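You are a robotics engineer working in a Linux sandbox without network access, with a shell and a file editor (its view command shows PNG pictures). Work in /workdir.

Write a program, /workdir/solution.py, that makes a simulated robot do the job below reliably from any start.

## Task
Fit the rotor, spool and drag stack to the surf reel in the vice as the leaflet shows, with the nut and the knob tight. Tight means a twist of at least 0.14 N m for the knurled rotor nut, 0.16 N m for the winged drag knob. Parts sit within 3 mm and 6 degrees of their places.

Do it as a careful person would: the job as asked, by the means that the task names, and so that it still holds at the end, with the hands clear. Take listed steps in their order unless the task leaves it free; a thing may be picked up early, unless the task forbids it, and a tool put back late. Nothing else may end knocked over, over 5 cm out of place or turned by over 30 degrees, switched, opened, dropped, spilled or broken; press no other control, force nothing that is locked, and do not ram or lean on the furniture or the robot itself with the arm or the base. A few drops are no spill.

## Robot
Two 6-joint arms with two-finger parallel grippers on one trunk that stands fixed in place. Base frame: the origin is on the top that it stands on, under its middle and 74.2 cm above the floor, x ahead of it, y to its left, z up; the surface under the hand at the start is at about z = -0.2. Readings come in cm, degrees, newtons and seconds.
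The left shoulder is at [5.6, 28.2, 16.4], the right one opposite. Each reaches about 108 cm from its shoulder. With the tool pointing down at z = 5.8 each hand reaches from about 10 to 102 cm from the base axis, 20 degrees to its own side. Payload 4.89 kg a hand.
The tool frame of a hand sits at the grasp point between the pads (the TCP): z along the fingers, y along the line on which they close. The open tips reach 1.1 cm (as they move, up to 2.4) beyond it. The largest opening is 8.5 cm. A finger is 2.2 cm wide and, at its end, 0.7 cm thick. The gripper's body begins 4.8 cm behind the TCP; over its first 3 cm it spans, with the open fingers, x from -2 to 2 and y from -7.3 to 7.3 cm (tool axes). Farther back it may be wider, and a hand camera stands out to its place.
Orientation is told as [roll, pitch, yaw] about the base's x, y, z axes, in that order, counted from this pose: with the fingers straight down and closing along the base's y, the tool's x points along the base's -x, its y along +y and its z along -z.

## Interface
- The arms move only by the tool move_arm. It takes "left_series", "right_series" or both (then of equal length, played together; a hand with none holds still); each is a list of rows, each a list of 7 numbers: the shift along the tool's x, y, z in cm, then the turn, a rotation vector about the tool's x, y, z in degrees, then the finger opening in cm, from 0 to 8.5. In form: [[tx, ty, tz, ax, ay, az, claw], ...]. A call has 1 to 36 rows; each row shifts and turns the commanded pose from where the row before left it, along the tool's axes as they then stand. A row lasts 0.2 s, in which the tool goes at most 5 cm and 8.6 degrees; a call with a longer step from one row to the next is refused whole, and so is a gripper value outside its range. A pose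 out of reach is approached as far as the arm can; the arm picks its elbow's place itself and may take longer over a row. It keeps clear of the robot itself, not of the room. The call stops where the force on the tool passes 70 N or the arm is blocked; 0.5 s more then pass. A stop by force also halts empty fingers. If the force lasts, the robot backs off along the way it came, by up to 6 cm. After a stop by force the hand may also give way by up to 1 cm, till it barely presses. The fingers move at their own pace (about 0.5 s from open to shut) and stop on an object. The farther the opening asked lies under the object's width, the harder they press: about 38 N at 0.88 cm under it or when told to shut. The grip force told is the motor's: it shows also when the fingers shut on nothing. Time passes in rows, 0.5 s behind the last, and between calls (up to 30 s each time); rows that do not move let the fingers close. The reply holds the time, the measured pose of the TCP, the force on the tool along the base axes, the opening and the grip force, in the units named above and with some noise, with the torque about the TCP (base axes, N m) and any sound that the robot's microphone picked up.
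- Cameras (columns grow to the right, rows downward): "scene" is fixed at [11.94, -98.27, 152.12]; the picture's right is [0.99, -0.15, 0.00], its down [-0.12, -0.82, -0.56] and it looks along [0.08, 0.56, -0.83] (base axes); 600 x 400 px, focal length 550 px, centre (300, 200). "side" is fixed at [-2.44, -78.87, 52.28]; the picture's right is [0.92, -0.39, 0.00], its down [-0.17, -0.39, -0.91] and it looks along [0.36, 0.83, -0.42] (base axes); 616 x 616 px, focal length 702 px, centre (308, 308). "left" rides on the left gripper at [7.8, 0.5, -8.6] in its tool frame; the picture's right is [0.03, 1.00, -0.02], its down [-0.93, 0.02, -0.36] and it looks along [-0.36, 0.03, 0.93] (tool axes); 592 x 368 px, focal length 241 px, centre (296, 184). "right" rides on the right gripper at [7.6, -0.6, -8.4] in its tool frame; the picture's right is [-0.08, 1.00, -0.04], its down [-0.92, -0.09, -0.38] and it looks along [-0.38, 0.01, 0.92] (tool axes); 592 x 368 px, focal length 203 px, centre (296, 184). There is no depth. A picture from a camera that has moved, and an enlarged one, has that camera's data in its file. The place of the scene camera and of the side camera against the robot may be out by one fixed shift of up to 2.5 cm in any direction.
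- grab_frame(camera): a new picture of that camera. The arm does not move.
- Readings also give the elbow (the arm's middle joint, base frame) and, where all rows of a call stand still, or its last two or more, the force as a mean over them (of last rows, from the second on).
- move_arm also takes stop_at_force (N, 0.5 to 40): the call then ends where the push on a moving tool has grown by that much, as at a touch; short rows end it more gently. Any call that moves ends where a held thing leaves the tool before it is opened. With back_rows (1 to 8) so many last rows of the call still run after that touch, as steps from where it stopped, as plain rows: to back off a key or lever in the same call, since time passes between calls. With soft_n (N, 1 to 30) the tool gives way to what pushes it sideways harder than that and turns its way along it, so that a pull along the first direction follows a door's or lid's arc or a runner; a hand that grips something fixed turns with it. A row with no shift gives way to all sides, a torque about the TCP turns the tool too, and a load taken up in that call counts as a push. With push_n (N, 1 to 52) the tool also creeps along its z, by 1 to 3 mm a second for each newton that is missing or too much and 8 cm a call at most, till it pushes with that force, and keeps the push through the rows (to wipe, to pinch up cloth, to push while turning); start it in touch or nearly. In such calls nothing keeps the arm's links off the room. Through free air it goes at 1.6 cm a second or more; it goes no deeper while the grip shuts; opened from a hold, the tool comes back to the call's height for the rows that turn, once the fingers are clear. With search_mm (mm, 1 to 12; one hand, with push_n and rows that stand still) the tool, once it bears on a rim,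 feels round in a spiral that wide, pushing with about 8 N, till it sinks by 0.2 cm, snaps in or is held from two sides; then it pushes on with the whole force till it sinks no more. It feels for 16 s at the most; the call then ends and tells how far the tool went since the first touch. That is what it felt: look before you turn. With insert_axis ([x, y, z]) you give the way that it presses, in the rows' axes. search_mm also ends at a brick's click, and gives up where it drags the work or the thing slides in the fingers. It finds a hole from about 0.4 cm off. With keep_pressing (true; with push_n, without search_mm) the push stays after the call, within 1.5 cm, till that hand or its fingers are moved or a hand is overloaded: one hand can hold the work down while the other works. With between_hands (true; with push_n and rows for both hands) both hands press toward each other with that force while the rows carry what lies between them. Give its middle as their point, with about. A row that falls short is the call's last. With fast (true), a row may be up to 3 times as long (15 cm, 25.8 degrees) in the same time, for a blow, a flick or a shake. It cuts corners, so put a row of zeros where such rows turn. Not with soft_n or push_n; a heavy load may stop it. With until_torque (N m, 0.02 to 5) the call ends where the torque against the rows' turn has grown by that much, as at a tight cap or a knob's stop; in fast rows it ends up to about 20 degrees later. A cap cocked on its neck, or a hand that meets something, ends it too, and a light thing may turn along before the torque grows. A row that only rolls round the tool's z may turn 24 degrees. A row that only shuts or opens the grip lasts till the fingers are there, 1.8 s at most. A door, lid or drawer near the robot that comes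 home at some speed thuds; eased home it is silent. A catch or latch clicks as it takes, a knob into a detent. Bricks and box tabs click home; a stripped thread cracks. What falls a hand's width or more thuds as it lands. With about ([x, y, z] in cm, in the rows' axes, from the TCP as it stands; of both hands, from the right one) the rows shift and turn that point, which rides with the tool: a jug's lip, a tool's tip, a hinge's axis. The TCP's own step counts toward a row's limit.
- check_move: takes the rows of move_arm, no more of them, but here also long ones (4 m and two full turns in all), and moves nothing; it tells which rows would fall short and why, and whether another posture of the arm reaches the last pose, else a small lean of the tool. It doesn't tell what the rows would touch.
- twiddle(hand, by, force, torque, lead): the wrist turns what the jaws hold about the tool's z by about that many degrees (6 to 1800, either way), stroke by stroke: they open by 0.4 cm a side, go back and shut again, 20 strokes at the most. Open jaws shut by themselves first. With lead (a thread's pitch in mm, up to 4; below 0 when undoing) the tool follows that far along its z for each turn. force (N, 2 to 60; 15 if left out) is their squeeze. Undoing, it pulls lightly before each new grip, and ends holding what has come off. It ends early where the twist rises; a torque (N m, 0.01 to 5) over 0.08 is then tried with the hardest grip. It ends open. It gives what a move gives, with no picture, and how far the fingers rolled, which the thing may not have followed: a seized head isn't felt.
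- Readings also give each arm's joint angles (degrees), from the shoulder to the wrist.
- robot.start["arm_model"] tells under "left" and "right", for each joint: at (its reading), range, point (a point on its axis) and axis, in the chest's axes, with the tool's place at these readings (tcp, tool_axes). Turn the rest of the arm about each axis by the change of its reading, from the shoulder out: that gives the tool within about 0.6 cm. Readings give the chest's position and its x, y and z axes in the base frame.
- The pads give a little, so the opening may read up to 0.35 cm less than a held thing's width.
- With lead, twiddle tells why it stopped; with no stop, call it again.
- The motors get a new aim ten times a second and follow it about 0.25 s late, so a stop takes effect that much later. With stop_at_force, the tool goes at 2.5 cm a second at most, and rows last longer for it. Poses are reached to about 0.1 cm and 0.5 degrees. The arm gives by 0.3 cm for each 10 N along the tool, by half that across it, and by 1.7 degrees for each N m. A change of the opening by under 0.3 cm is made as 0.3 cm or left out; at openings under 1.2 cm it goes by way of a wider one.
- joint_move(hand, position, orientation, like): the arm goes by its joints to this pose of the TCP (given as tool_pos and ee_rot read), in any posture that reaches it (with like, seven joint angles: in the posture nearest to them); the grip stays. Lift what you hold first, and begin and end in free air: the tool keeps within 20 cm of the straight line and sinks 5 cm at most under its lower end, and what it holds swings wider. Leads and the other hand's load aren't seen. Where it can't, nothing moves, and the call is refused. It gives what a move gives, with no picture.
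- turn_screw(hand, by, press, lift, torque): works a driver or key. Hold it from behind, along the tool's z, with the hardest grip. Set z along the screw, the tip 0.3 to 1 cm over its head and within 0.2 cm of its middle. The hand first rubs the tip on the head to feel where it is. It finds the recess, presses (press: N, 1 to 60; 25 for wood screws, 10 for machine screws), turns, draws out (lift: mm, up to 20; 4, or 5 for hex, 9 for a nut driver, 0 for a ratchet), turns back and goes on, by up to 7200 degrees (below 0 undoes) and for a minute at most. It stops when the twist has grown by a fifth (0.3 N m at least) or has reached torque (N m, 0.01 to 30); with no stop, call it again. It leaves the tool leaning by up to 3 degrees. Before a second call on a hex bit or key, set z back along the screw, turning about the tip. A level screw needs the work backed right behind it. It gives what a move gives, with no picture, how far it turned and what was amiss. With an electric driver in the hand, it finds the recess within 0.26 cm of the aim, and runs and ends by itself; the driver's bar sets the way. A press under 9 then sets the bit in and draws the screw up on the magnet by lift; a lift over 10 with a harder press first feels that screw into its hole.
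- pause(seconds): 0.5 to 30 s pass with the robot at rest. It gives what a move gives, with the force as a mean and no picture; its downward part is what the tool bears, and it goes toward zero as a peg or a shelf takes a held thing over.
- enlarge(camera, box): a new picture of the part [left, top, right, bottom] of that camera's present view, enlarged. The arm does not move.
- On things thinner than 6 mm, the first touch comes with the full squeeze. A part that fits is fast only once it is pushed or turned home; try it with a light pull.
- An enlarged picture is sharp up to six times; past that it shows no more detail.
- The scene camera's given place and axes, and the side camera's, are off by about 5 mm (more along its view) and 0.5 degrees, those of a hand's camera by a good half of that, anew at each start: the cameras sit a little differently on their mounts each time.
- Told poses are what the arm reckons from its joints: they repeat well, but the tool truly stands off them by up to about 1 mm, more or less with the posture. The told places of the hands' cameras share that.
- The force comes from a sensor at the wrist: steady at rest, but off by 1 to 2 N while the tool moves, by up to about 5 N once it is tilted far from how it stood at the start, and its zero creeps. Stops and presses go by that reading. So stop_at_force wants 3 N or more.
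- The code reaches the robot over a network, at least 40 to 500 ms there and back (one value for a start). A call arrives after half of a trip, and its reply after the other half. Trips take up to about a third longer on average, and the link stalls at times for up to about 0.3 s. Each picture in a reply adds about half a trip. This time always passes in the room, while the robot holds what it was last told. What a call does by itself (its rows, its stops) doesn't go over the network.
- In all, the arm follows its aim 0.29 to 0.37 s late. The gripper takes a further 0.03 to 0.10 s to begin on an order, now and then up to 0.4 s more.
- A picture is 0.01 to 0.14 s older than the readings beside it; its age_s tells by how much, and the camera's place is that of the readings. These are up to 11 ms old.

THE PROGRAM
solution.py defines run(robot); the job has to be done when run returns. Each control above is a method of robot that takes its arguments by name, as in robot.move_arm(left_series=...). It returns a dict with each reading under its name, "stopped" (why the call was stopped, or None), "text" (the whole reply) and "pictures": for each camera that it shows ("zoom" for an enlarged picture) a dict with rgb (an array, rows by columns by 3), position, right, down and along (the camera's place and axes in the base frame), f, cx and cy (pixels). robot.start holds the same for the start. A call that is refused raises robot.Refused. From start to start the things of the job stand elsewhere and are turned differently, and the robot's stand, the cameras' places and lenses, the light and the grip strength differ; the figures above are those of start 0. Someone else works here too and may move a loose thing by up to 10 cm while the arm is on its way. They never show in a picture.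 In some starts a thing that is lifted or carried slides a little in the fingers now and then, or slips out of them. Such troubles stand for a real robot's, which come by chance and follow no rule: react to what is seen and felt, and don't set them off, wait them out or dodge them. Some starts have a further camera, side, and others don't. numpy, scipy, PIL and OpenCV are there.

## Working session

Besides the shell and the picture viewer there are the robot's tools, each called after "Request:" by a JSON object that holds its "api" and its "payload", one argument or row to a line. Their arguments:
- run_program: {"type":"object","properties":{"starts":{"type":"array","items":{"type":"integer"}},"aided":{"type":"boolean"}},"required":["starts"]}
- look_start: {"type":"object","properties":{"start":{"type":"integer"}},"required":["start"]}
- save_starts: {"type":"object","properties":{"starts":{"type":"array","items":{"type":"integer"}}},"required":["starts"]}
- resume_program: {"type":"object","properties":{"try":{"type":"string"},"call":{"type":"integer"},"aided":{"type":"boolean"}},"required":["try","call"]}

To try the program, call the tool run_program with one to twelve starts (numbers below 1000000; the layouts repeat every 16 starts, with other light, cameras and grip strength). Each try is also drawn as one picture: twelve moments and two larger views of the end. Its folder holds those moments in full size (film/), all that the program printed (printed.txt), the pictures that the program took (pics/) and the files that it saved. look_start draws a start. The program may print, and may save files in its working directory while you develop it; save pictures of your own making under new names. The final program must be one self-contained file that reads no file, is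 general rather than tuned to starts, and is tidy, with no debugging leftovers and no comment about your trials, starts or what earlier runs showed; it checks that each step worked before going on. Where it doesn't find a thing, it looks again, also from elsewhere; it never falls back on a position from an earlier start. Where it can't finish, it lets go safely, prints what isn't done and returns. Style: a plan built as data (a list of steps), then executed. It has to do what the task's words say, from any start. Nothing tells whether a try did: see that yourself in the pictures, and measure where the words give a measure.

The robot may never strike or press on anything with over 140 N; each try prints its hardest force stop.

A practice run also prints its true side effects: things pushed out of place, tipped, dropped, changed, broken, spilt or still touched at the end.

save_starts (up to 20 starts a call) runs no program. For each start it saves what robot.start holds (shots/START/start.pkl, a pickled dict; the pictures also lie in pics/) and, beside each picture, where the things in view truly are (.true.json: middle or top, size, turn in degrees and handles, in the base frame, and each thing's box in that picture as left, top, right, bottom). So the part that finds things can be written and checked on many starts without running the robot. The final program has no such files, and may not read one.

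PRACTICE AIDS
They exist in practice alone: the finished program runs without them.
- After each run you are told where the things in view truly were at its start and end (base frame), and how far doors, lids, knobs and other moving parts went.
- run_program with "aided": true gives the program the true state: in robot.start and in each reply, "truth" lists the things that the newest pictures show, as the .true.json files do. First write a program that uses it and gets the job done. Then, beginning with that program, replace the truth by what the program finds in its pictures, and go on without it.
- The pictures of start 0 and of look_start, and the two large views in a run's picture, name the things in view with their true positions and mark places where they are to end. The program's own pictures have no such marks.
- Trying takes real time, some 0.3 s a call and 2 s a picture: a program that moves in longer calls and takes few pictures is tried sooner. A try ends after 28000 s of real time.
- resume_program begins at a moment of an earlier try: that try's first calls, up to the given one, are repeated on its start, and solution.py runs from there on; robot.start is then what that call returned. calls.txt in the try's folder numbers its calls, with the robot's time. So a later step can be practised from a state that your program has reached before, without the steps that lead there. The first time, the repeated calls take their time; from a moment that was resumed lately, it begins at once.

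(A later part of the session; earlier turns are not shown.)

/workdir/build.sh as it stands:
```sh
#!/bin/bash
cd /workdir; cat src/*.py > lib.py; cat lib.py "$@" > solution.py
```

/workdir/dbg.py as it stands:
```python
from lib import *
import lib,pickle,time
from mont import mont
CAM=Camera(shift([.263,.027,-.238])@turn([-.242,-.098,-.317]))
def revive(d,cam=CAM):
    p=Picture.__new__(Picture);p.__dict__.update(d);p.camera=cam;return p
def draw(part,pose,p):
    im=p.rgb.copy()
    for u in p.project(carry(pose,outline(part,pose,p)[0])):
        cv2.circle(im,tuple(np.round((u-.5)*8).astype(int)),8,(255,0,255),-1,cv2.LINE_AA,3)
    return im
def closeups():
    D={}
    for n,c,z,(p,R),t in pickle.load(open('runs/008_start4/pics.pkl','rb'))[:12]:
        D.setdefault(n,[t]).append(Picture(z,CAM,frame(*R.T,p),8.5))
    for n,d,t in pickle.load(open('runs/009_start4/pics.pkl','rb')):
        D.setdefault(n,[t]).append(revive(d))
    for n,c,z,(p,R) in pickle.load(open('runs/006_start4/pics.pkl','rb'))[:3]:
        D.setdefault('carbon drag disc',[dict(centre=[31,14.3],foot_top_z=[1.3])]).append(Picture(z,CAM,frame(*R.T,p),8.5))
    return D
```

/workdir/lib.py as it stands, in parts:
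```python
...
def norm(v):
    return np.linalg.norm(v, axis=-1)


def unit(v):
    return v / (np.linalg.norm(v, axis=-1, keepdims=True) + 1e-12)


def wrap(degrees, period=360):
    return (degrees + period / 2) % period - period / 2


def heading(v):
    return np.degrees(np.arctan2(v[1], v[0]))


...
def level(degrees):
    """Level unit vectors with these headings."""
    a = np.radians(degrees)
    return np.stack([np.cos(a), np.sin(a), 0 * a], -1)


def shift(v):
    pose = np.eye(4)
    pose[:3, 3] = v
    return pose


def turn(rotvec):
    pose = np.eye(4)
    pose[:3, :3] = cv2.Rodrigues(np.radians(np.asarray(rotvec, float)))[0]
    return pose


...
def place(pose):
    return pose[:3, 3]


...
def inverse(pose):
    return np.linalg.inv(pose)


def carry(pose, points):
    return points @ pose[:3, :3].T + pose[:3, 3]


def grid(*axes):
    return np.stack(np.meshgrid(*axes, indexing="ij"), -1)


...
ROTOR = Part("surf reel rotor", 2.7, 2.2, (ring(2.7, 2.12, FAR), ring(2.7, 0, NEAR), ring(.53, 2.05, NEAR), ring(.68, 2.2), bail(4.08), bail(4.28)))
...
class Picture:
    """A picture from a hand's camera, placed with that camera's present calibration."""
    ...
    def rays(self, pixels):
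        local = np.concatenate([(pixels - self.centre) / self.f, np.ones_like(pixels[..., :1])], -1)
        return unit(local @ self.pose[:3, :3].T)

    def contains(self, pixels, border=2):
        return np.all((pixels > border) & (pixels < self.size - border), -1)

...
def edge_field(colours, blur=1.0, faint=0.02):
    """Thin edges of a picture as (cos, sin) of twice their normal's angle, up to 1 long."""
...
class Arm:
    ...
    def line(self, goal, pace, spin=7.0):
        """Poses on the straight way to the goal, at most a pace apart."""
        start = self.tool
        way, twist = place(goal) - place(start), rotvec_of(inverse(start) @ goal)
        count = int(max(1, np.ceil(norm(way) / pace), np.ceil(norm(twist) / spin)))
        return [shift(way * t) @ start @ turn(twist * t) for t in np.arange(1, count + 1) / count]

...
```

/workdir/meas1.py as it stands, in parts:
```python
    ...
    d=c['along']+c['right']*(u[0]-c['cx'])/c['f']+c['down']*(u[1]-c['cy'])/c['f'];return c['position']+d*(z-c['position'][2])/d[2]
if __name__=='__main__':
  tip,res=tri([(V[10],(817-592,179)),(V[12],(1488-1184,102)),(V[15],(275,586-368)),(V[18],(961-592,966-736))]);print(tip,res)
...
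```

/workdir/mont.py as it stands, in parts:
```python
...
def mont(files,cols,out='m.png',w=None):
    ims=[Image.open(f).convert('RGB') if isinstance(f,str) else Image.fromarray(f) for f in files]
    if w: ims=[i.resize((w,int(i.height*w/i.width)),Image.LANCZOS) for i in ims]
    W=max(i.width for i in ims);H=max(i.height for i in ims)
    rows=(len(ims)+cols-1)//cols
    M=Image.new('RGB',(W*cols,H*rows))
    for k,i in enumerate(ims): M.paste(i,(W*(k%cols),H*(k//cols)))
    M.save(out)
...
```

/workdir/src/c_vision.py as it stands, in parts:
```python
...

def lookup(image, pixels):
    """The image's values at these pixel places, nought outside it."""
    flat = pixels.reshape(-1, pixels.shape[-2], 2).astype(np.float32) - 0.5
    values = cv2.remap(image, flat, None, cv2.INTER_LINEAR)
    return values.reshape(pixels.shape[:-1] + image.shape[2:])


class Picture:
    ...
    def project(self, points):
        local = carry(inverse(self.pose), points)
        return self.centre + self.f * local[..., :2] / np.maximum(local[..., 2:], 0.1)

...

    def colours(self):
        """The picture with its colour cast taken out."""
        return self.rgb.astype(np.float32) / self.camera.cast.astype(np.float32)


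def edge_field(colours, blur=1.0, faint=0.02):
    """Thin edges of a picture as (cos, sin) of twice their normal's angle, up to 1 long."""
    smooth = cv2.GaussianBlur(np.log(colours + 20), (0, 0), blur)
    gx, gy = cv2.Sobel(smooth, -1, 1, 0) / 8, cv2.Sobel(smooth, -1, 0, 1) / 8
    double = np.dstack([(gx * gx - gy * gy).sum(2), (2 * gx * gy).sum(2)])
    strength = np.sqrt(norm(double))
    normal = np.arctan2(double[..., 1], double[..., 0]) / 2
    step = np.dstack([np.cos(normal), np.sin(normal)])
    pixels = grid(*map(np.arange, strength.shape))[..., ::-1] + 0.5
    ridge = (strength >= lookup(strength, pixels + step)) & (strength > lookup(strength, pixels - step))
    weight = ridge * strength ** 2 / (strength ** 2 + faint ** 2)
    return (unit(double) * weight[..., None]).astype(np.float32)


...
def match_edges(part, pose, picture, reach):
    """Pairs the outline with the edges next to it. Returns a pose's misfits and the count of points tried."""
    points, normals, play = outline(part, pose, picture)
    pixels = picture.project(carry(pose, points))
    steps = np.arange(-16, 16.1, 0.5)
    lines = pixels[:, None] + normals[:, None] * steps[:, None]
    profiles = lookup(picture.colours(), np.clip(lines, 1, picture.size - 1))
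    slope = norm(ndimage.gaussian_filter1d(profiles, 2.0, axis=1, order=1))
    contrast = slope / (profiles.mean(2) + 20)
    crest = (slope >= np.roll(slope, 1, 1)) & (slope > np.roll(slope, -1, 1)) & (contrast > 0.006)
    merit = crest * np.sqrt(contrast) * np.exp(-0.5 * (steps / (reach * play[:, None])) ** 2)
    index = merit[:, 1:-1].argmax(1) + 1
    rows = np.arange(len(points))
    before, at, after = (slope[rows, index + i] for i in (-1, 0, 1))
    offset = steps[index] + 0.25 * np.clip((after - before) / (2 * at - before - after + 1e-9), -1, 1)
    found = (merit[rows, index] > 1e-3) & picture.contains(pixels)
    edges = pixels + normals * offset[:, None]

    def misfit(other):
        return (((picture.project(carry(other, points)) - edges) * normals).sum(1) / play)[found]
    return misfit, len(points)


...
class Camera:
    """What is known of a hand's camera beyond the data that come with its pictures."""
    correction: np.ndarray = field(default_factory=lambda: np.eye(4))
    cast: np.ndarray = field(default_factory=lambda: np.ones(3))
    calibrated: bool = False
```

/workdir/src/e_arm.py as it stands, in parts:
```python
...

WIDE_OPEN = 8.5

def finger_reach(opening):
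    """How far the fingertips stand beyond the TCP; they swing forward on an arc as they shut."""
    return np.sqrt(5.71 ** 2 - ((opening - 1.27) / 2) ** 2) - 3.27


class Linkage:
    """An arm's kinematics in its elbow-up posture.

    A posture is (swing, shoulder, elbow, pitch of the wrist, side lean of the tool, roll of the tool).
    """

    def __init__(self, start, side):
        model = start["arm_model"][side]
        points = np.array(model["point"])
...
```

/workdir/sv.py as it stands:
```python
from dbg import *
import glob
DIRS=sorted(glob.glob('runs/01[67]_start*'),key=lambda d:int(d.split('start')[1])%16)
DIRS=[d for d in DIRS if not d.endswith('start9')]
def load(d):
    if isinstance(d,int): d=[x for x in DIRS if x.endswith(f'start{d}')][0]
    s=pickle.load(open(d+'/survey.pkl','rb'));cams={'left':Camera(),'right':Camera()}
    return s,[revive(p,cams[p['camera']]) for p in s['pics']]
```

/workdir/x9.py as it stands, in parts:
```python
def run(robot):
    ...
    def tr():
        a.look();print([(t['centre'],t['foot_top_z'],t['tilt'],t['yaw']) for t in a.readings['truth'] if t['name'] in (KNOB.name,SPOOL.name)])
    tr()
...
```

View /workdir/m.png

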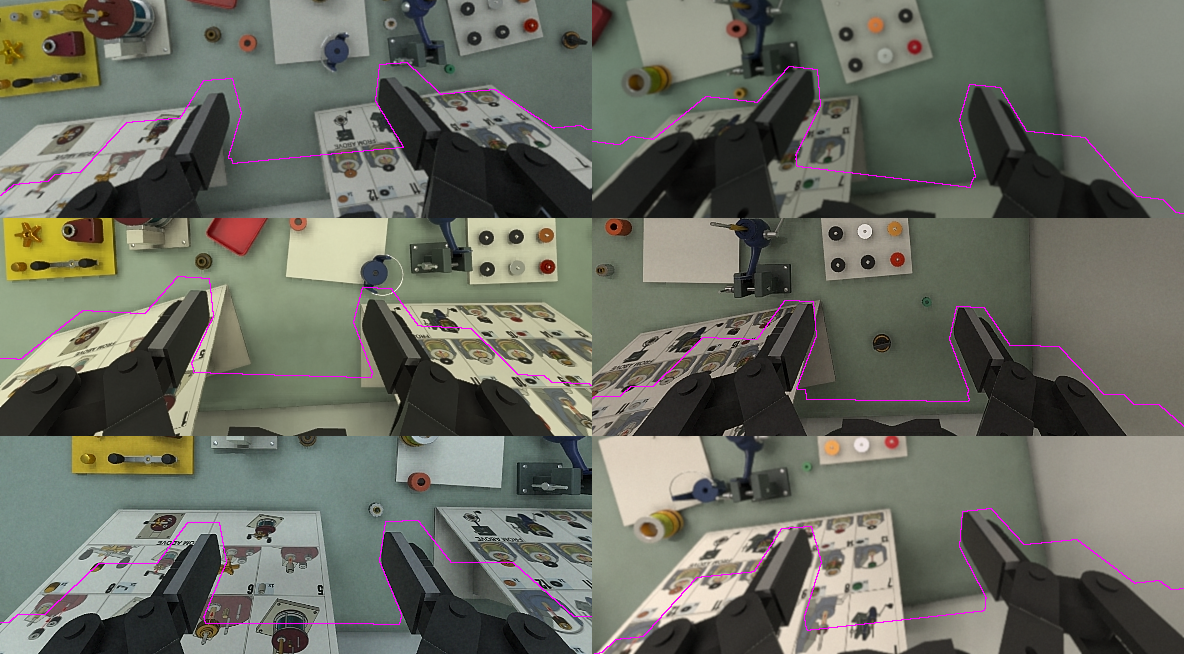

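```bash
cd /workdir && python - <<'EOF'
import re
s=open('src/c_vision.py').read()
s=s.replace('''    def colours(self):
        """The picture with its colour cast taken out."""
        return self.rgb.astype(np.float32) / self.camera.cast.astype(np.float32)
''','''    @cached_property
    def unhidden(self):
        """1 where the hand's own fingers do not hide the view, else 0."""
        mask = np.ones(self.rgb.shape[:2], np.uint8)
        for box in finger_boxes(self.opening):
            corners = self.project(carry(self.tool, grid(*box).reshape(-1, 3)))
            cv2.fillConvexPoly(mask, cv2.convexHull(corners.astype(np.int32)), 0)
        return mask

    @cached_property
    def colours(self):
        """The picture with exposure and colour cast taken out, reckoned from the pale bench in it."""
        sample = cv2.blur(self.rgb, (7, 7))[::4, ::4].reshape(-1, 3) + 1.0
        bright = sample[sample.min(1) > 0.45 * np.percentile(sample.min(1), 95)]
        green = np.log(bright[:, 1] / bright[:, 0])
        low, high = np.percentile(green, [65, 90])
        bench = np.median(bright[(green >= low) & (green <= high)], axis=0)
        return (self.rgb * (BENCH_COLOUR / bench)).astype(np.float32)

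    def from_above(self, image, chart, height):
        """An image of this picture's size, redrawn on the chart as if all of it lay at this height."""
        corners = np.array([[0, 0], [1, 0], [0, 1]])
        origin, right, down = carry(inverse(self.pose), np.c_[chart.places(corners), np.full(3, height)])
        lens = np.array([[self.f, 0, self.centre[0] - 0.5], [0, self.f, self.centre[1] - 0.5], [0, 0, 1]])
        warp = lens @ np.c_[down - origin, right - origin, origin]
        return cv2.warpPerspective(image, warp, chart.shape[::-1], flags=cv2.INTER_LINEAR | cv2.WARP_INVERSE_MAP)


class Chart:
    """A raster over a level rectangle; its first index runs along x, its second along y."""

    def __init__(self, low, high, cell):
        self.low, self.cell = np.array(low[:2], float), cell
        self.shape = tuple(int(n) for n in (np.array(high[:2]) - self.low) / cell)

    def places(self, indices):
        return self.low + self.cell * np.asarray(indices)

    def indices(self, places):
        return np.round((places[..., :2] - self.low) / self.cell).astype(int)
''')
s=s.replace("picture.colours()","picture.colours").replace("    cast: np.ndarray = field(default_factory=lambda: np.ones(3))\n","")
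s=s.replace('''def lookup(''','''BENCH_COLOUR = np.array([135, 150, 146])


def lookup(''',1)
open('src/c_vision.py','w').write(s)
s=open('src/e_arm.py').read()
a=s.index('WIDE_OPEN = 8.5');b=s.index('class Linkage')
open('src/e_arm.py','w').write(s[:a]+s[b:])
open('src/b_hand.py','w').write('''# ---------------------------------------------------------------- the hand's shape

'''+s[a:b]+'''def finger_boxes(opening):
    """Boxes round the fingers and their links, as (low, high) along the tool's x, y and z."""
    pad, tip = opening / 2, finger_reach(opening)
    one = np.array([[(-1.1, 1.1), (pad, pad + 0.7), (tip - 3.8, tip)],
                    [(-0.9, 0.9), (pad, pad + 1.4), (tip - 3.8, tip - 0.7)],
                    [(-1.9, 1.9), (pad, pad + 3.2), (tip - 6.5, tip - 3.7)],
                    [(-2.0, 2.0), (0, max(6.3, pad + 3.2)), (-9.5, tip - 6.5)]])
    other = one.copy()
    other[:, 1] = -one[:, 1, ::-1]
    return np.concatenate([one, other])


def hand_boxes(opening):
    """Boxes round the whole hand: the fingers, the body, and the camera with its bracket."""
    return np.concatenate([finger_boxes(opening), [[(-3.8, 3.8), (-3.8, 3.8), (-16, -7)], [(-5.5, 10.7), (-2.2, 2.2), (-16, -7.6)]]])


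''')
EOF
./build.sh; cat > t3.py <<'EOF'
from sv import *
def sweep(P,chart,heights):
    layers=[]
    for p in P:
        blur=max(.6,.5*chart.cell*p.f/place(p.pose)[2])
        c=np.log(p.colours+25)
        c=cv2.GaussianBlur(c,(0,0),blur)-cv2.GaussianBlur(c,(0,0),blur*4)
        ok=cv2.erode(p.unhidden,np.ones((9,9)),borderValue=0).astype(np.float32)
        layers.append(np.dstack([c*ok[...,None],ok]))
    S=[]
    for h in heights:
        tot=np.zeros(chart.shape+(4,),np.float32);sq=tot.copy()
        for p,l in zip(P,layers):
            o=p.from_above(l,chart,h);cv2.accumulate(o,tot);cv2.accumulateSquare(o,sq)
        n=tot[...,3];w=np.float32([[1,1,1,0]])
        e=cv2.transform(sq,w);cross=(cv2.transform(tot*tot,w)-e)/np.maximum(n-1,2)
        S.append(cv2.GaussianBlur(cross,(0,0),1.6)/(cv2.GaussianBlur(e+n*.002,(0,0),1.6)+1e-6))
    return np.array(S)
ims=[]
for d in [0,1,5,7]:
    s,P=load(d);t=time.time()
    chart=Chart((-10,-50),(75,70),.3);H=np.arange(-1.5,29,.5)
    S=sweep(P[::2],chart,H);print(time.time()-t)
    best=S.max(0);z=H[S.argmax(0)]
    im=cv2.applyColorMap(np.clip((z+1.5)/20*255,0,255).astype(np.uint8),cv2.COLORMAP_TURBO)[...,::-1].copy();im[best<.6]=255
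    ims.append(im)
    O=np.array([p.from_above(np.dstack([p.colours,p.unhidden])*p.unhidden[...,None],chart,-.3) for p in P[::2]])
    O=np.where(O[...,3:]>.99,O[...,:3],np.nan);ims.append(np.nan_to_num(np.nanmedian(O,0)).clip(0,255).astype(np.uint8))
mont(ims,2,w=600)
EOF
python -W ignore t3.py
```

```text
0.526362419128418
0.605196475982666
0.49119091033935547
0.5063259601593018
```

View /workdir/m.png

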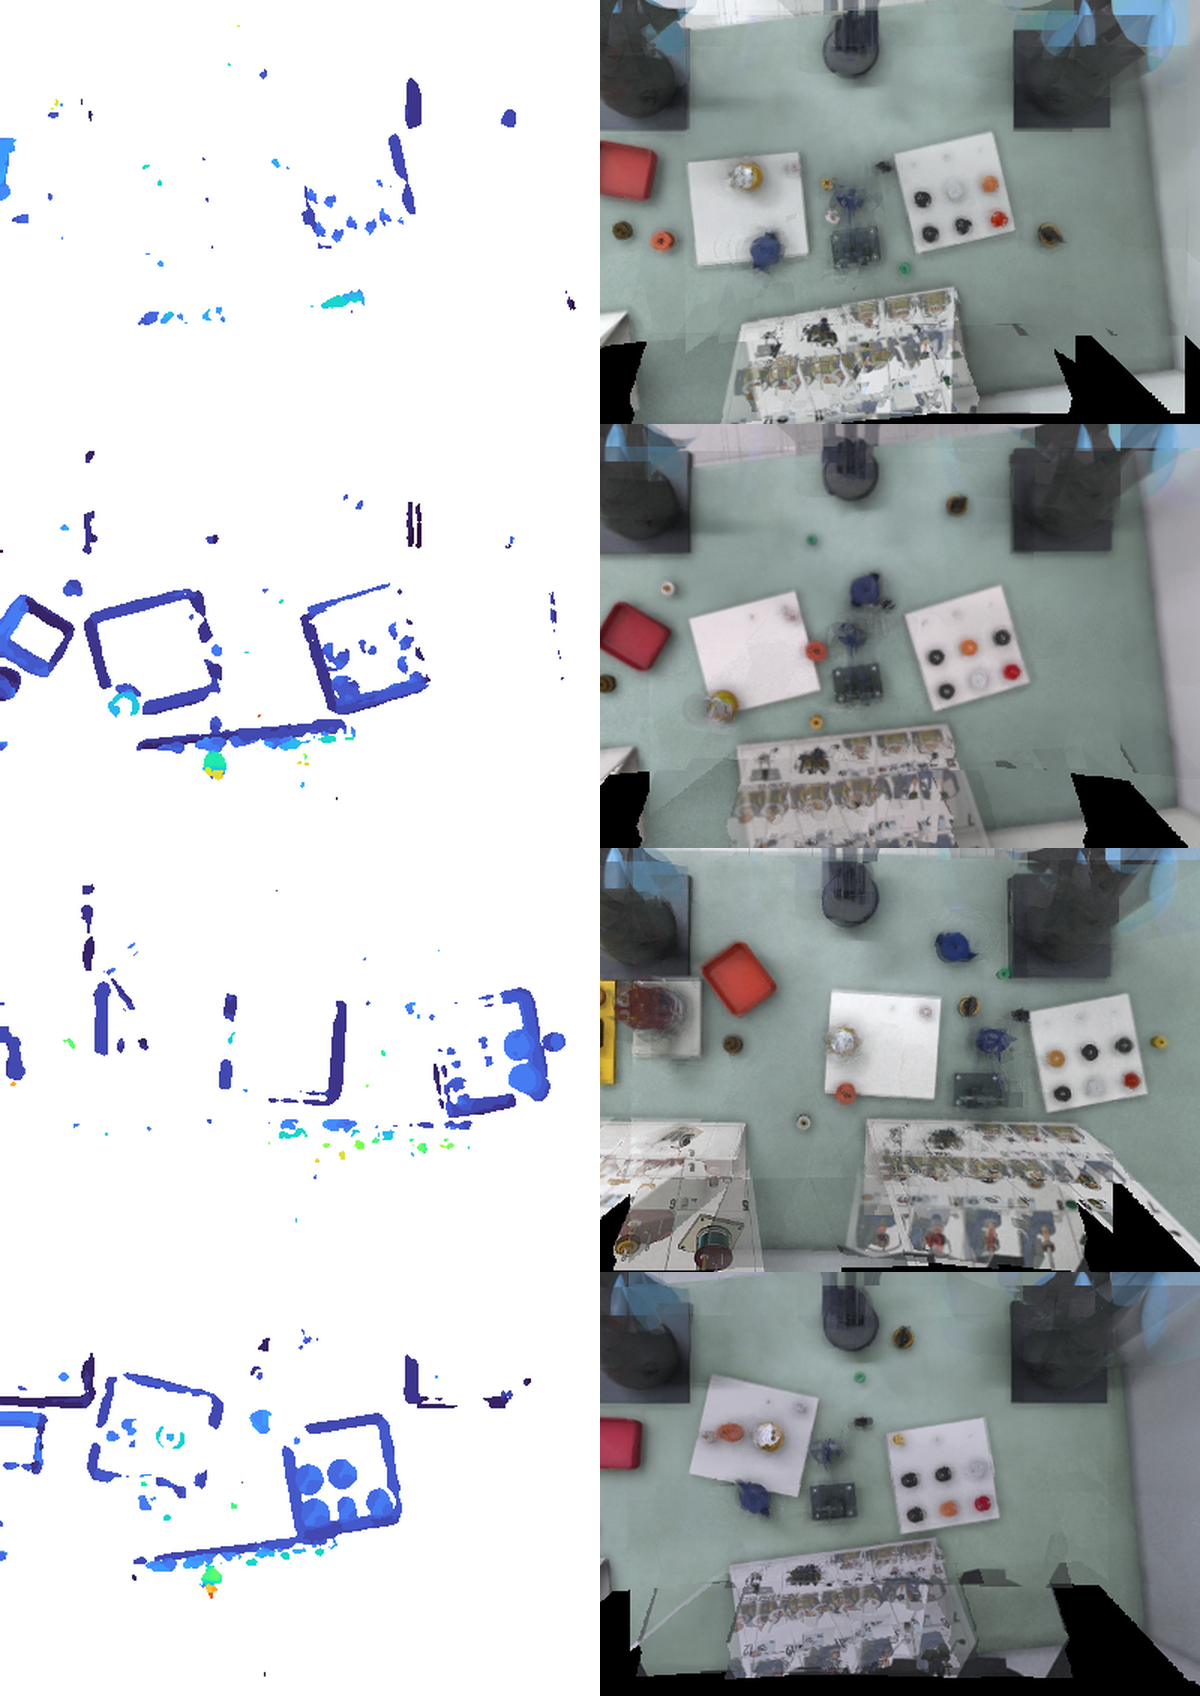

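```bash
cd /workdir && cat > t4.py <<'EOF'
from sv import *
def landmarks(P):
    sift=cv2.SIFT_create(contrastThreshold=.02)
    F=[]
    for p in P:
        k,d=sift.detectAndCompute(p.rgb,p.unhidden)
        F.append((place(p.pose),p.rays(cv2.KeyPoint_convert(k)+.5),d))
    out=[]
    for (a,ra,da),(b,rb,db) in itertools.combinations(F,2):
        if not 8<norm(a-b)<40: continue
        cost=np.sqrt(np.maximum(2-2*unit(da)@unit(db).T,0))
        cost[np.abs(unit(np.cross(ra,b-a))@rb.T)>.012]=2
        j=cost.argmin(1);two=np.partition(cost,1,axis=1)
        ok=(two[:,0]<.5)&(two[:,0]<.7*two[:,1])&(cost.argmin(0)[j]==np.arange(len(j)))
        u,v=ra[ok],rb[j[ok]];n=np.cross(u,v)
        out.append(a+u*((np.cross(b-a,v)*n).sum(1)/(n*n).sum(1))[:,None])
    return np.concatenate(out)
from scipy.spatial import cKDTree
ims=[]
for d in DIRS[:12]:
    s,P=load(d);t=time.time()
    Q=landmarks(P);Q=Q[(Q[:,2]>2.5)&(Q[:,2]<32)];Q=Q[cKDTree(Q).query(Q,6)[0][:,-1]<4];print(time.time()-t,len(Q))
    chart=Chart((-10,-50),(75,70),.3);im=np.full(chart.shape+(3,),255,np.uint8);im[0]=im[:,0]=0
    for q in Q:
        c=cv2.applyColorMap(np.uint8([[q[2]/32*255]]),cv2.COLORMAP_TURBO)[0,0,::-1]
        cv2.circle(im,tuple(map(int,chart.indices(q)[::-1])),2,c.tolist(),-1)
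    ims.append(im)
mont(ims,3)
EOF
python -W ignore t4.py
```

```text
0.623779296875 404
0.5985238552093506 165
0.5101795196533203 363
0.4939126968383789 84
0.6753799915313721 222
0.5046532154083252 485
0.6114645004272461 287
0.5941751003265381 337
0.5737402439117432 131
0.5076088905334473 164
0.7571957111358643 478
0.5875344276428223 300
```

View /workdir/m.png

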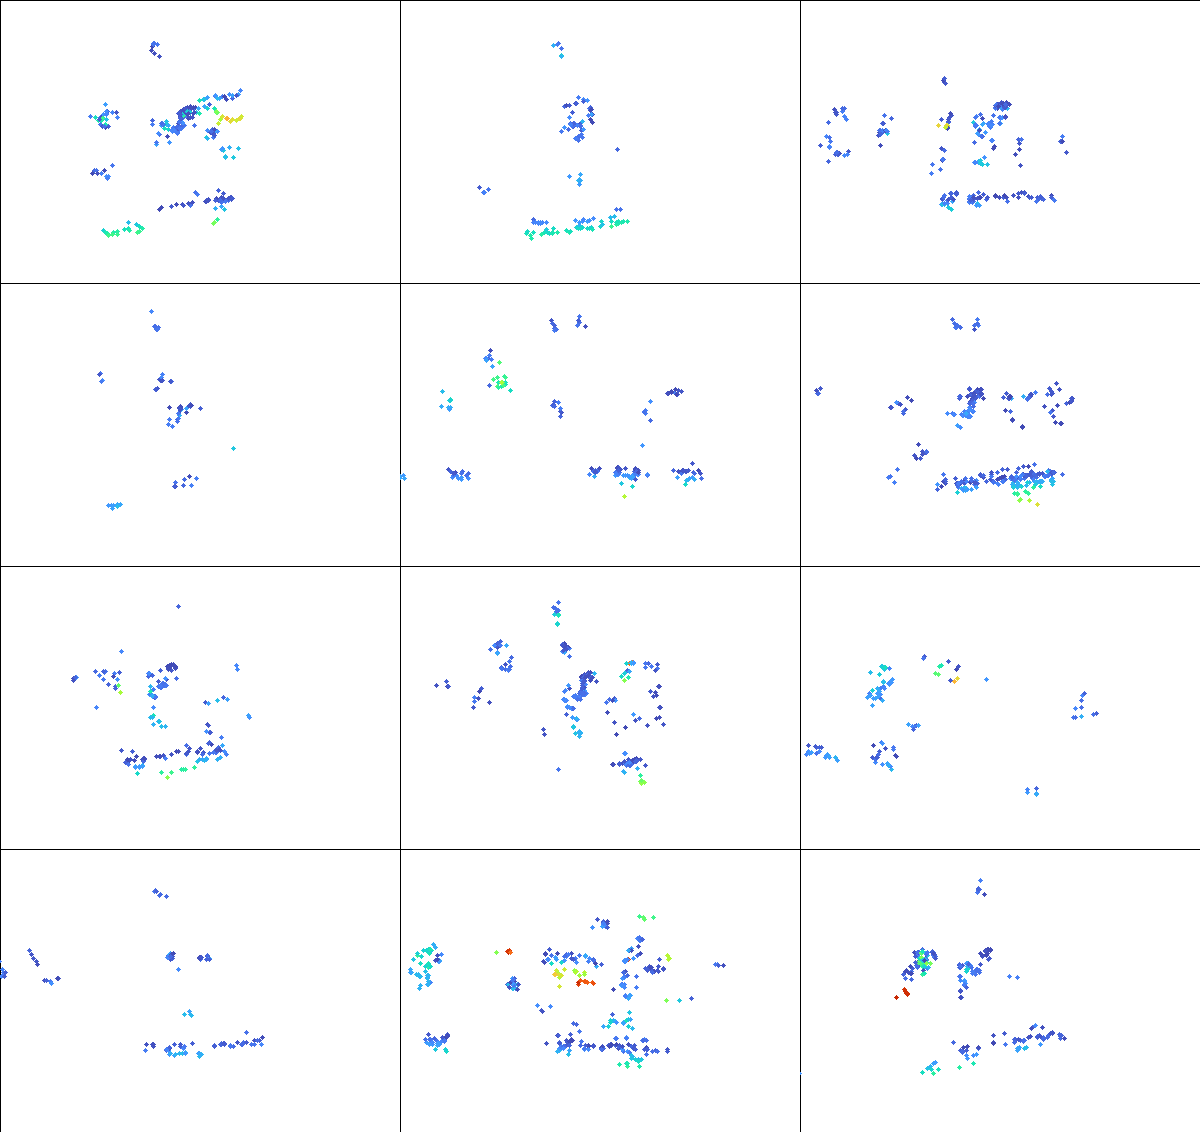

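```bash
cd /workdir
cat > t5.py <<'EOF'
from sv import *
PARTS=[p for p in vars(lib).values() if isinstance(p,Part)]
rows=[]
for d in DIRS[:15]:
    s,P=load(d)
    for part in PARTS:
        t=[t for t in s['truth'].values() if t['name']==part.name][0]
        c=np.array(t['centre'])
        def q(p):
            u=p.project(c)
            if not p.contains(u,12) or not p.unhidden[int(u[1]),int(u[0])]:return 1e3
            return norm((place(p.pose)-c)[:2])+30*(p.f<300)
        p=min(P,key=q);u=p.project(c);R=max(2.2,part.radius*1.5+(1.5 if part is ROTOR else 0))*p.f/46
        rows.append(cv2.warpAffine(p.colours,np.array([[R/50,0,u[0]-R],[0,R/50,u[1]-R]]),(100,100),flags=cv2.WARP_INVERSE_MAP|cv2.INTER_CUBIC).clip(0,255).astype(np.uint8))
mont(rows,12)
EOF
python t5.py
```

```text
(no output)
```

View /workdir/m.png

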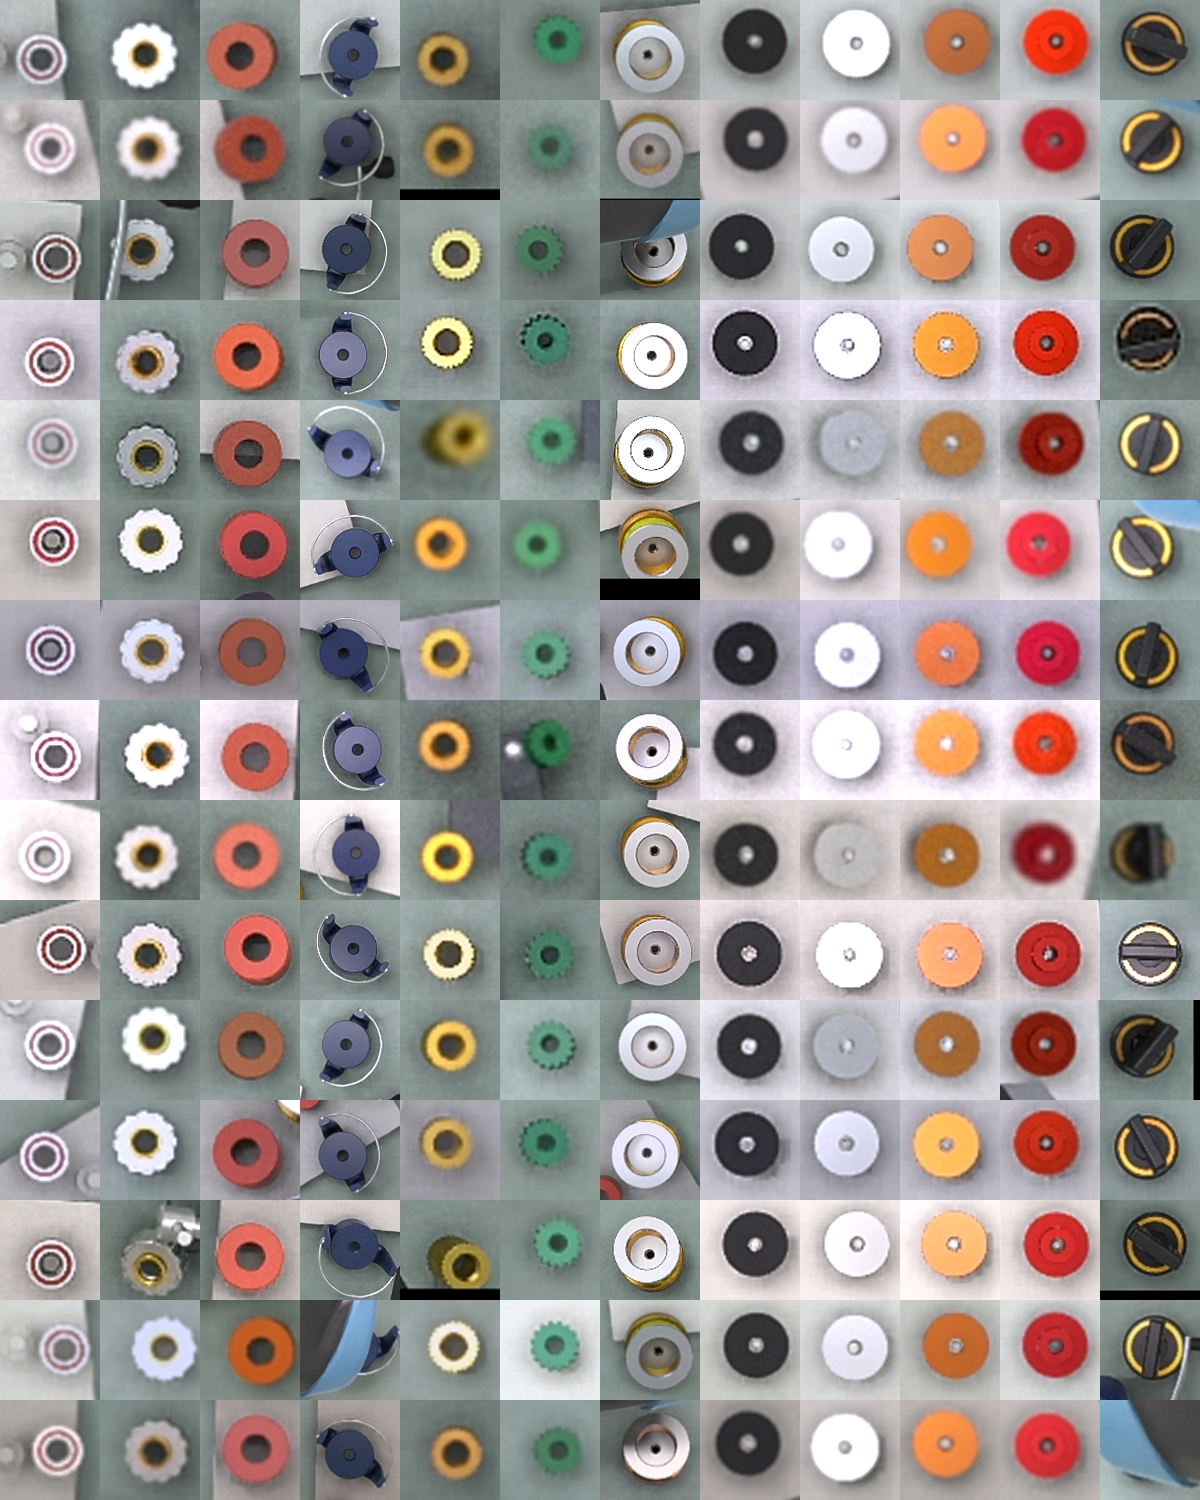

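```bash
cd /workdir && cat > src/b_parts.py <<'EOF'
# ---------------------------------------------------------------- the parts

ALL, NEAR, FAR = 0, 1, -1


@dataclass(frozen=True)
class Edge:
    """An edge of a part: points on it, their tangents, the side on which a camera sees it, its unevenness."""
    points: np.ndarray
    tangents: np.ndarray
    side: int = ALL
    rough: float = 0.0


def ring(radius, height, side=ALL, rough=0.0):
    out = level(np.arange(0, 360, 6 / radius ** 0.5))
    return Edge(out * radius + Z * height, np.cross(Z, out), side, rough)


def curve(points, side=ALL, rough=0.0):
    return Edge(points, unit(np.gradient(points, axis=0)), side, rough)


def bail(radius):
    out = level(np.arange(-75, 76, 3))
    return curve(out * radius + np.outer(4.9 + 0.8 * out[:, 0], Z), rough=.04)


def wing_edges():
    corners = np.array([[1.85, -.47, 2.22], [1.85, .47, 2.22], [-1.85, .47, 2.22], [-1.85, -.47, 2.22]])
    return [curve(np.linspace(a, b, int(8 * norm(b - a)))[1:-1], FAR) for a, b in zip(corners, np.roll(corners, -1, 0))]


@dataclass(frozen=True)
class Colour:
    """A range of colours: the hue with its spread, and bounds for saturation and brightness."""
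    hue: float = 0
    spread: float = 180
    saturation: tuple = (0, 1)
    brightness: tuple = (30, 1000)

    def likeness(self, hsv):
        """1 for colours in the range, falling off to 0 outside it."""
        hue, saturation, brightness = np.moveaxis(hsv, -1, 0)
        off = (np.maximum(np.abs(wrap(hue - self.hue)) - self.spread, 0) / 6,
               (saturation - np.clip(saturation, *self.saturation)) / 0.08,
               (brightness - np.clip(brightness, *self.brightness)) / 20)
        return np.exp(-sum(v ** 2 for v in off))


RED = Colour(0, 12, (.6, 1))
ORANGE = Colour(10, 14, (.42, 1))
COPPER = Colour(30, 8, (.42, 1))
GOLD = Colour(45, 13, (.25, 1))
GREEN = Colour(150, 20, (.3, 1))
BLUE = Colour(226, 20, (.3, 1))
BLACK = Colour(saturation=(0, .35), brightness=(0, 85))
SILVER = Colour(saturation=(0, .16), brightness=(95, 1000))
SEAL = Colour(345, 40, (.1, 1))


@dataclass(frozen=True)
class Band:
    """A flat ring of one colour on a part's upper side."""
    inner: float
    outer: float
    height: float
    colour: Colour


@dataclass(frozen=True, eq=False)
class Part:
    name: str
    radius: float
    height: float
    edges: tuple
    bands: tuple


DISC_EDGES = (ring(1.65, .14, FAR), ring(1.65, .01, NEAR), ring(.35, .12, NEAR))
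BEARING = Part("pinion bearing", 1.1, .8, (ring(.93, .81), ring(.70, .81), ring(1.08, .8, FAR), ring(1.1, .02, NEAR)),
               (Band(.93, 1.1, .8, SILVER), Band(.7, .93, .8, SEAL), Band(.52, .7, .8, SILVER)))
CLUTCH = Part("roller clutch", 1.4, 1.55, (ring(1.34, 1.2, FAR, .05), ring(1.23, 1.2, rough=.02), ring(.75, 1.54, FAR), ring(.75, 1.2, NEAR), ring(.54, 1.49, NEAR), ring(1.34, 0, NEAR, .05)),
              (Band(.75, 1.34, 1.2, SILVER), Band(.54, .75, 1.5, GOLD)))
HOOD = Part("clutch hood", 1.9, 1.85, (ring(1.9, 1.81), ring(.8, 1.8, NEAR), ring(1.9, .03, NEAR)), (Band(.8, 1.9, 1.8, ORANGE),))
ROTOR = Part("surf reel rotor", 2.7, 2.2, (ring(2.7, 2.12, FAR), ring(2.7, 0, NEAR), ring(.53, 2.05, NEAR), ring(.68, 2.2), bail(4.08), bail(4.28)), (Band(.58, 2.7, 2.2, BLUE),))
NUT = Part("knurled rotor nut", 1.1, 1.4, (ring(1.08, 1.4, rough=.03), ring(.65, 1.4), ring(1.08, 0, NEAR, .03)), (Band(.58, 1.08, 1.4, GOLD),))
CLICK = Part("click wheel", 1.1, .8, (ring(1.05, .8, rough=.06), ring(.455, .8), ring(1.07, 0, NEAR, .06)), (Band(.42, 1.03, .8, GREEN),))
SPOOL = Part("surf reel spool", 3.05, 4.35, (ring(2.98, 4.22), ring(1.86, 4.35), ring(3.05, 0, NEAR), ring(.31, 2.34)), (Band(1.86, 2.98, 4.3, SILVER),))
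CARBON = Part("carbon drag disc", 1.65, .15, DISC_EDGES, (Band(.35, 1.65, .15, BLACK),))
STEEL = Part("steel drag disc", 1.65, .15, DISC_EDGES, (Band(.35, 1.65, .15, SILVER),))
BRONZE = Part("bronze drag disc", 1.65, .15, DISC_EDGES, (Band(.35, 1.65, .15, COPPER),))
PLATE = Part("pressure plate", 1.65, .6, (ring(1.65, .2, FAR), ring(1.63, .02, NEAR), ring(.9, .6, NEAR), ring(.34, .54, NEAR)), (Band(.35, 1.65, .3, RED),))
KNOB = Part("winged drag knob", 2.1, 2.3, (ring(1.81, .95), ring(1.54, .95), ring(2.1, .79, FAR), ring(2.09, .62, NEAR), *wing_edges()),
            (Band(1.81, 2.1, .9, BLACK), Band(1.5, 1.81, .95, GOLD)))


EOF
./build.sh; cat > t6.py <<'EOF'
from sv import *
PARTS=[p for p in vars(lib).values() if isinstance(p,Part)]
def sightings(part,p,bench):
    if not hasattr(p,'E'):
        p.E=cv2.GaussianBlur(edge_field(p.colours,faint=.03),(0,0),1.0)*2.5
        p.hsv=cv2.cvtColor(cv2.GaussianBlur(p.colours,(0,0),.7),cv2.COLOR_RGB2HSV)
    height=bench+.6+part.bands[0].height
    scale=p.f/(place(p.pose)[2]-height)
    half=int(part.radius*scale)+2
    g=grid(*[np.arange(-half,half+1.)]*2)[...,::-1];r=norm(g);n=unit(g)
    radii={v for b in part.bands for v in(b.inner,b.outer)}
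    w=sum(np.clip(1-np.abs(r-v*scale),0,1)/v**.5 for v in radii);w/=w.sum()
    f=lambda im,k:cv2.filter2D(im,-1,k.astype(np.float32),borderType=cv2.BORDER_CONSTANT)
    e=f(p.E[...,0],w*(n[...,0]**2-n[...,1]**2))+f(p.E[...,1],w*2*n[...,0]*n[...,1])
    c=1
    for b in part.bands:
        k=np.clip(1-np.abs(r/scale-(b.inner+b.outer)/2)/max((b.outer-b.inner)/2,.8/scale),0,1)
        c=c*np.maximum(f(b.colour.likeness(p.hsv)*p.unhidden,k/k.sum()),0)**(1/len(part.bands))
    s=e*c
    peaks=np.argwhere((s>.1)&(s==ndimage.maximum_filter(s,2*half)))
    rays=p.rays(peaks[:,::-1]+.5);pl=place(p.pose)+rays*((height-place(p.pose)[2])/rays[:,2:])
    return [(s[tuple(k)],q,e[tuple(k)],c[tuple(k)]) for k,q in zip(peaks,pl)]
if __name__=='__main__':
  for d in DIRS:
    s,P=load(d);t=time.time();T=list(s['truth'].values());bench=min(t['foot_top_z'][0] for t in T if 'board' in t['name']);ly=[t for t in T if t['name']=='leaflet'][0]['centre'][1]
    out=[]
    for part in PARTS:
        S=sorted((x for p in P for x in sightings(part,p,bench) if abs(x[1][1]-ly)<55 and -3<x[1][0]<60),key=lambda x:-x[0])
        tr=[np.array(t['centre'][:2]) for t in T if t['name']==part.name]
        good=min(max([x[0] for x in S if norm(x[1][:2]-q)<2],default=0) for q in tr)
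        bad=[x for x in S if min(norm(x[1][:2]-q) for q in tr)>2.5]
        who=min(T,key=lambda t:norm(bad[0][1][:2]-t['centre'][:2])) if bad else None
        out.append(f"{good*100:2.0f}/{bad[0][0]*100 if bad else 0:<2.0f}"+(who['name'][:2] if bad and norm(bad[0][1][:2]-who['centre'][:2])<2.5 else '  '))
    print(d[14:].ljust(3),*out,round(time.time()-t,1))
EOF
python t6.py
```

```text
0   73/40   56/30   86/36pr 71/25   91/74wo 75/0    90/48cl 86/44wi 86/62su 85/42wo 67/50cl 61/42wo 5.7
1   61/44   60/25kn 75/31pr 56/24   78/61   71/0    77/38   84/39wi 85/62su 82/53   77/47cl 47/37   5.8
2   91/36   63/47kn 82/40pr 77/28   89/30   76/0    78/48cl 86/37   87/50su 75/63   75/39cl 55/37su 6.4
3   83/43ro 59/46kn 88/35pr 70/30   88/66   72/0    85/55cl 86/39wi 84/74su 86/53   77/50cl 46/40   6.4
5   70/40   70/40wo 83/30   70/28   34/77wo 67/0    81/43wi 84/64wo 50/70su 83/44wo 69/50cl 53/45wo 6.8
6   79/48   66/25   86/29   77/26   79/38   69/0    65/50wi 85/37wi 85/48ro 82/42   76/42cl 44/13   7.1
7   87/41   65/40kn 85/22br 74/30   89/64   77/31   83/50cl 86/61   84/67su 53/34   67/56cl 48/42   7.1
8   77/48ro 62/27kn 89/28pr 73/45   91/77wo 54/10   80/49wi 82/42wi 86/69su 84/53wo 70/47cl 53/40wo 7.0
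25  75/38   61/32wo 87/31   73/29   93/79wo 74/0    85/50   63/39wi 49/71su 81/66wo 57/55cl 40/57wo 6.9
10  79/51ro 71/51kn 85/35pr 65/30   90/78wo 78/0    82/52cl 87/43wi 82/67su 68/47wo 76/49cl 64/52wo 6.7
27  73/34ro 59/28wo 85/34pr 69/28   85/75wo 75/0    86/51cl 86/45wo 46/58su 91/42wo 73/39cl 45/49wo 6.8
12  85/44   63/34kn 85/32pr 67/28   88/64wo 70/27   84/49cl 86/44wi 82/71su 88/39wo 74/51cl 59/44wo 7.1
13  82/29   51/30   84/40pr 65/30   74/76wo 78/0    83/53cl 83/48wi 81/68su 75/51   76/41cl 55/40wo 6.5
14  81/40ro 59/42kn 84/36pr 64/33   89/71wo 78/0    67/40cl 84/44wi 86/56ro 90/43wo 77/27br 54/48wo 6.3
15  67/45ro 61/26   91/33pr 74/29   91/67   74/0    71/48cl 81/38   80/56su 80/61   69/52   47/53   6.3
```

```bash
cd /workdir && python - <<'EOF'
s=open('src/c_vision.py').read()
s=s.replace('''    def from_above(self''','''    @cached_property
    def hsv(self):
        return cv2.cvtColor(cv2.GaussianBlur(self.colours, (0, 0), 0.7), cv2.COLOR_RGB2HSV)

    @cached_property
    def edges(self):
        return 2.5 * cv2.GaussianBlur(edge_field(self.colours, 0.03), (0, 0), 1.0)

    def from_above(self''').replace("def edge_field(colours, blur=1.0, faint=0.02)","def edge_field(colours, faint)").replace("(0, 0), blur)","(0, 0), 1.0)")
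open('src/c_vision.py','w').write(s)
EOF
./build.sh; cat > t7.py <<'EOF'
from sv import *
def share(P,ims,chart,h):
    tot=sum(p.from_above(np.dstack([im*p.unhidden,p.unhidden]).astype(np.float32),chart,h) for p,im in zip(P,ims))
    return tot[...,0]/np.maximum(tot[...,1],1)
MARKS=[(BLUE,(0,0,6)),(BLUE,(1.5,0,6)),(BLUE,(4.5,0,6.3)),(BLUE,(6,0,6.8)),(BLUE,(7.5,0,7.3)),(GOLD,(0,0,10.3)),(GOLD,(0,0,11.8))]
def find_reel(P):
    chart=Chart((10,-40),(60,60),.25);best=None
    maps=[cv2.GaussianBlur(share(P,[c.likeness(p.hsv) for p in P],chart,q[2]),(0,0),1.2) for c,q in MARKS]
    yaws=np.arange(-180,180,4)
    S=np.array([sum(ndimage.shift(np.sqrt(m),-np.round(level(y)[:2]*q[0]/chart.cell),order=0) for m,(c,q) in zip(maps,MARKS)) for y in yaws])/len(MARKS)
    k=np.unravel_index(S.argmax(),S.shape);M=S.max(0);M[max(k[1]-16,0):k[1]+16,k[2]-16:k[2]+16]=0
    return shift([*chart.places(k[1:]),0])@turn(Z*yaws[k[0]]),S.max(),M.max()
BOXES=np.array([[(-2.7,3.6),(-2.3,2.3),(1,8)],[(3,10),(-.7,.7),(5,8.4)],[(9,10),(-.8,.8),(4,11.4)],[(7,14.2),(-4.4,4.4),(0,.8)],[(8.3,12.8),(-3,3),(0,9.2)],[(9.5,11.5),(-7.5,-3),(5.5,8)],[(-6,-3.2),(4.2,8.3),(3.2,5.8)],[(-5,1.8),(3.8,4.8),(4,5)]])
def wire(im,p,T,B):
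    for b in B:
        c=p.project(carry(T,grid(*b)))
        for ax in range(3):
            a=np.moveaxis(c,ax,0).reshape(2,-1,2)
            for u,v in zip(*a):cv2.line(im,tuple(u.astype(int)),tuple(v.astype(int)),(255,0,255),1)
    return im
if __name__=='__main__':
  ims=[];R={}
  for d in DIRS:
    s,P=load(d);t=time.time();T,a,b=find_reel(P);print(d[14:],place(T),round(heading(T[:3,0])),round(a,2),round(b,2),round(time.time()-t,1));R[d]=T
    c=carry(T,np.array([4,0,4]));p=min(P[1::2],key=lambda p:norm(place(p.pose)-c))
    chart=Chart(c-14,c+14,.1);o=p.from_above(p.rgb,chart,4)
    ims.append(o)
  mont(ims,5,w=260);pickle.dump(R,open('reels.pkl','wb'))
EOF
python t7.py
```

```text
0 [29.25 -0.5   0.  ] 8 0.83 0.65 0.9
1 [31.25  0.25  0.  ] 8 0.8 0.64 0.8
2 [26.75  4.    0.  ] 4 0.9 0.65 0.8
3 [32. -1.  0.] 0 0.9 0.67 0.8
5 [27.75 25.25  0.  ] -4 0.8 0.66 0.8
6 [28.75 -2.5   0.  ] 8 0.91 0.67 0.8
7 [25.25 -4.25  0.  ] 4 0.9 0.66 0.8
8 [29.  1.  0.] 12 0.92 0.67 0.8
25 [35.  33.5  0. ] -8 0.92 0.69 0.8
10 [27.25  5.25  0.  ] 4 0.89 0.64 0.8
27 [30.5 18.5  0. ] -4 0.9 0.65 0.8
12 [27.   -0.25  0.  ] 8 0.83 0.66 0.8
13 [32.5  3.   0. ] -8 0.84 0.66 0.8
14 [27.25  0.    0.  ] -4 0.93 0.65 0.8
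15 [28.25 -0.5   0.  ] -4 0.91 0.63 0.8
```

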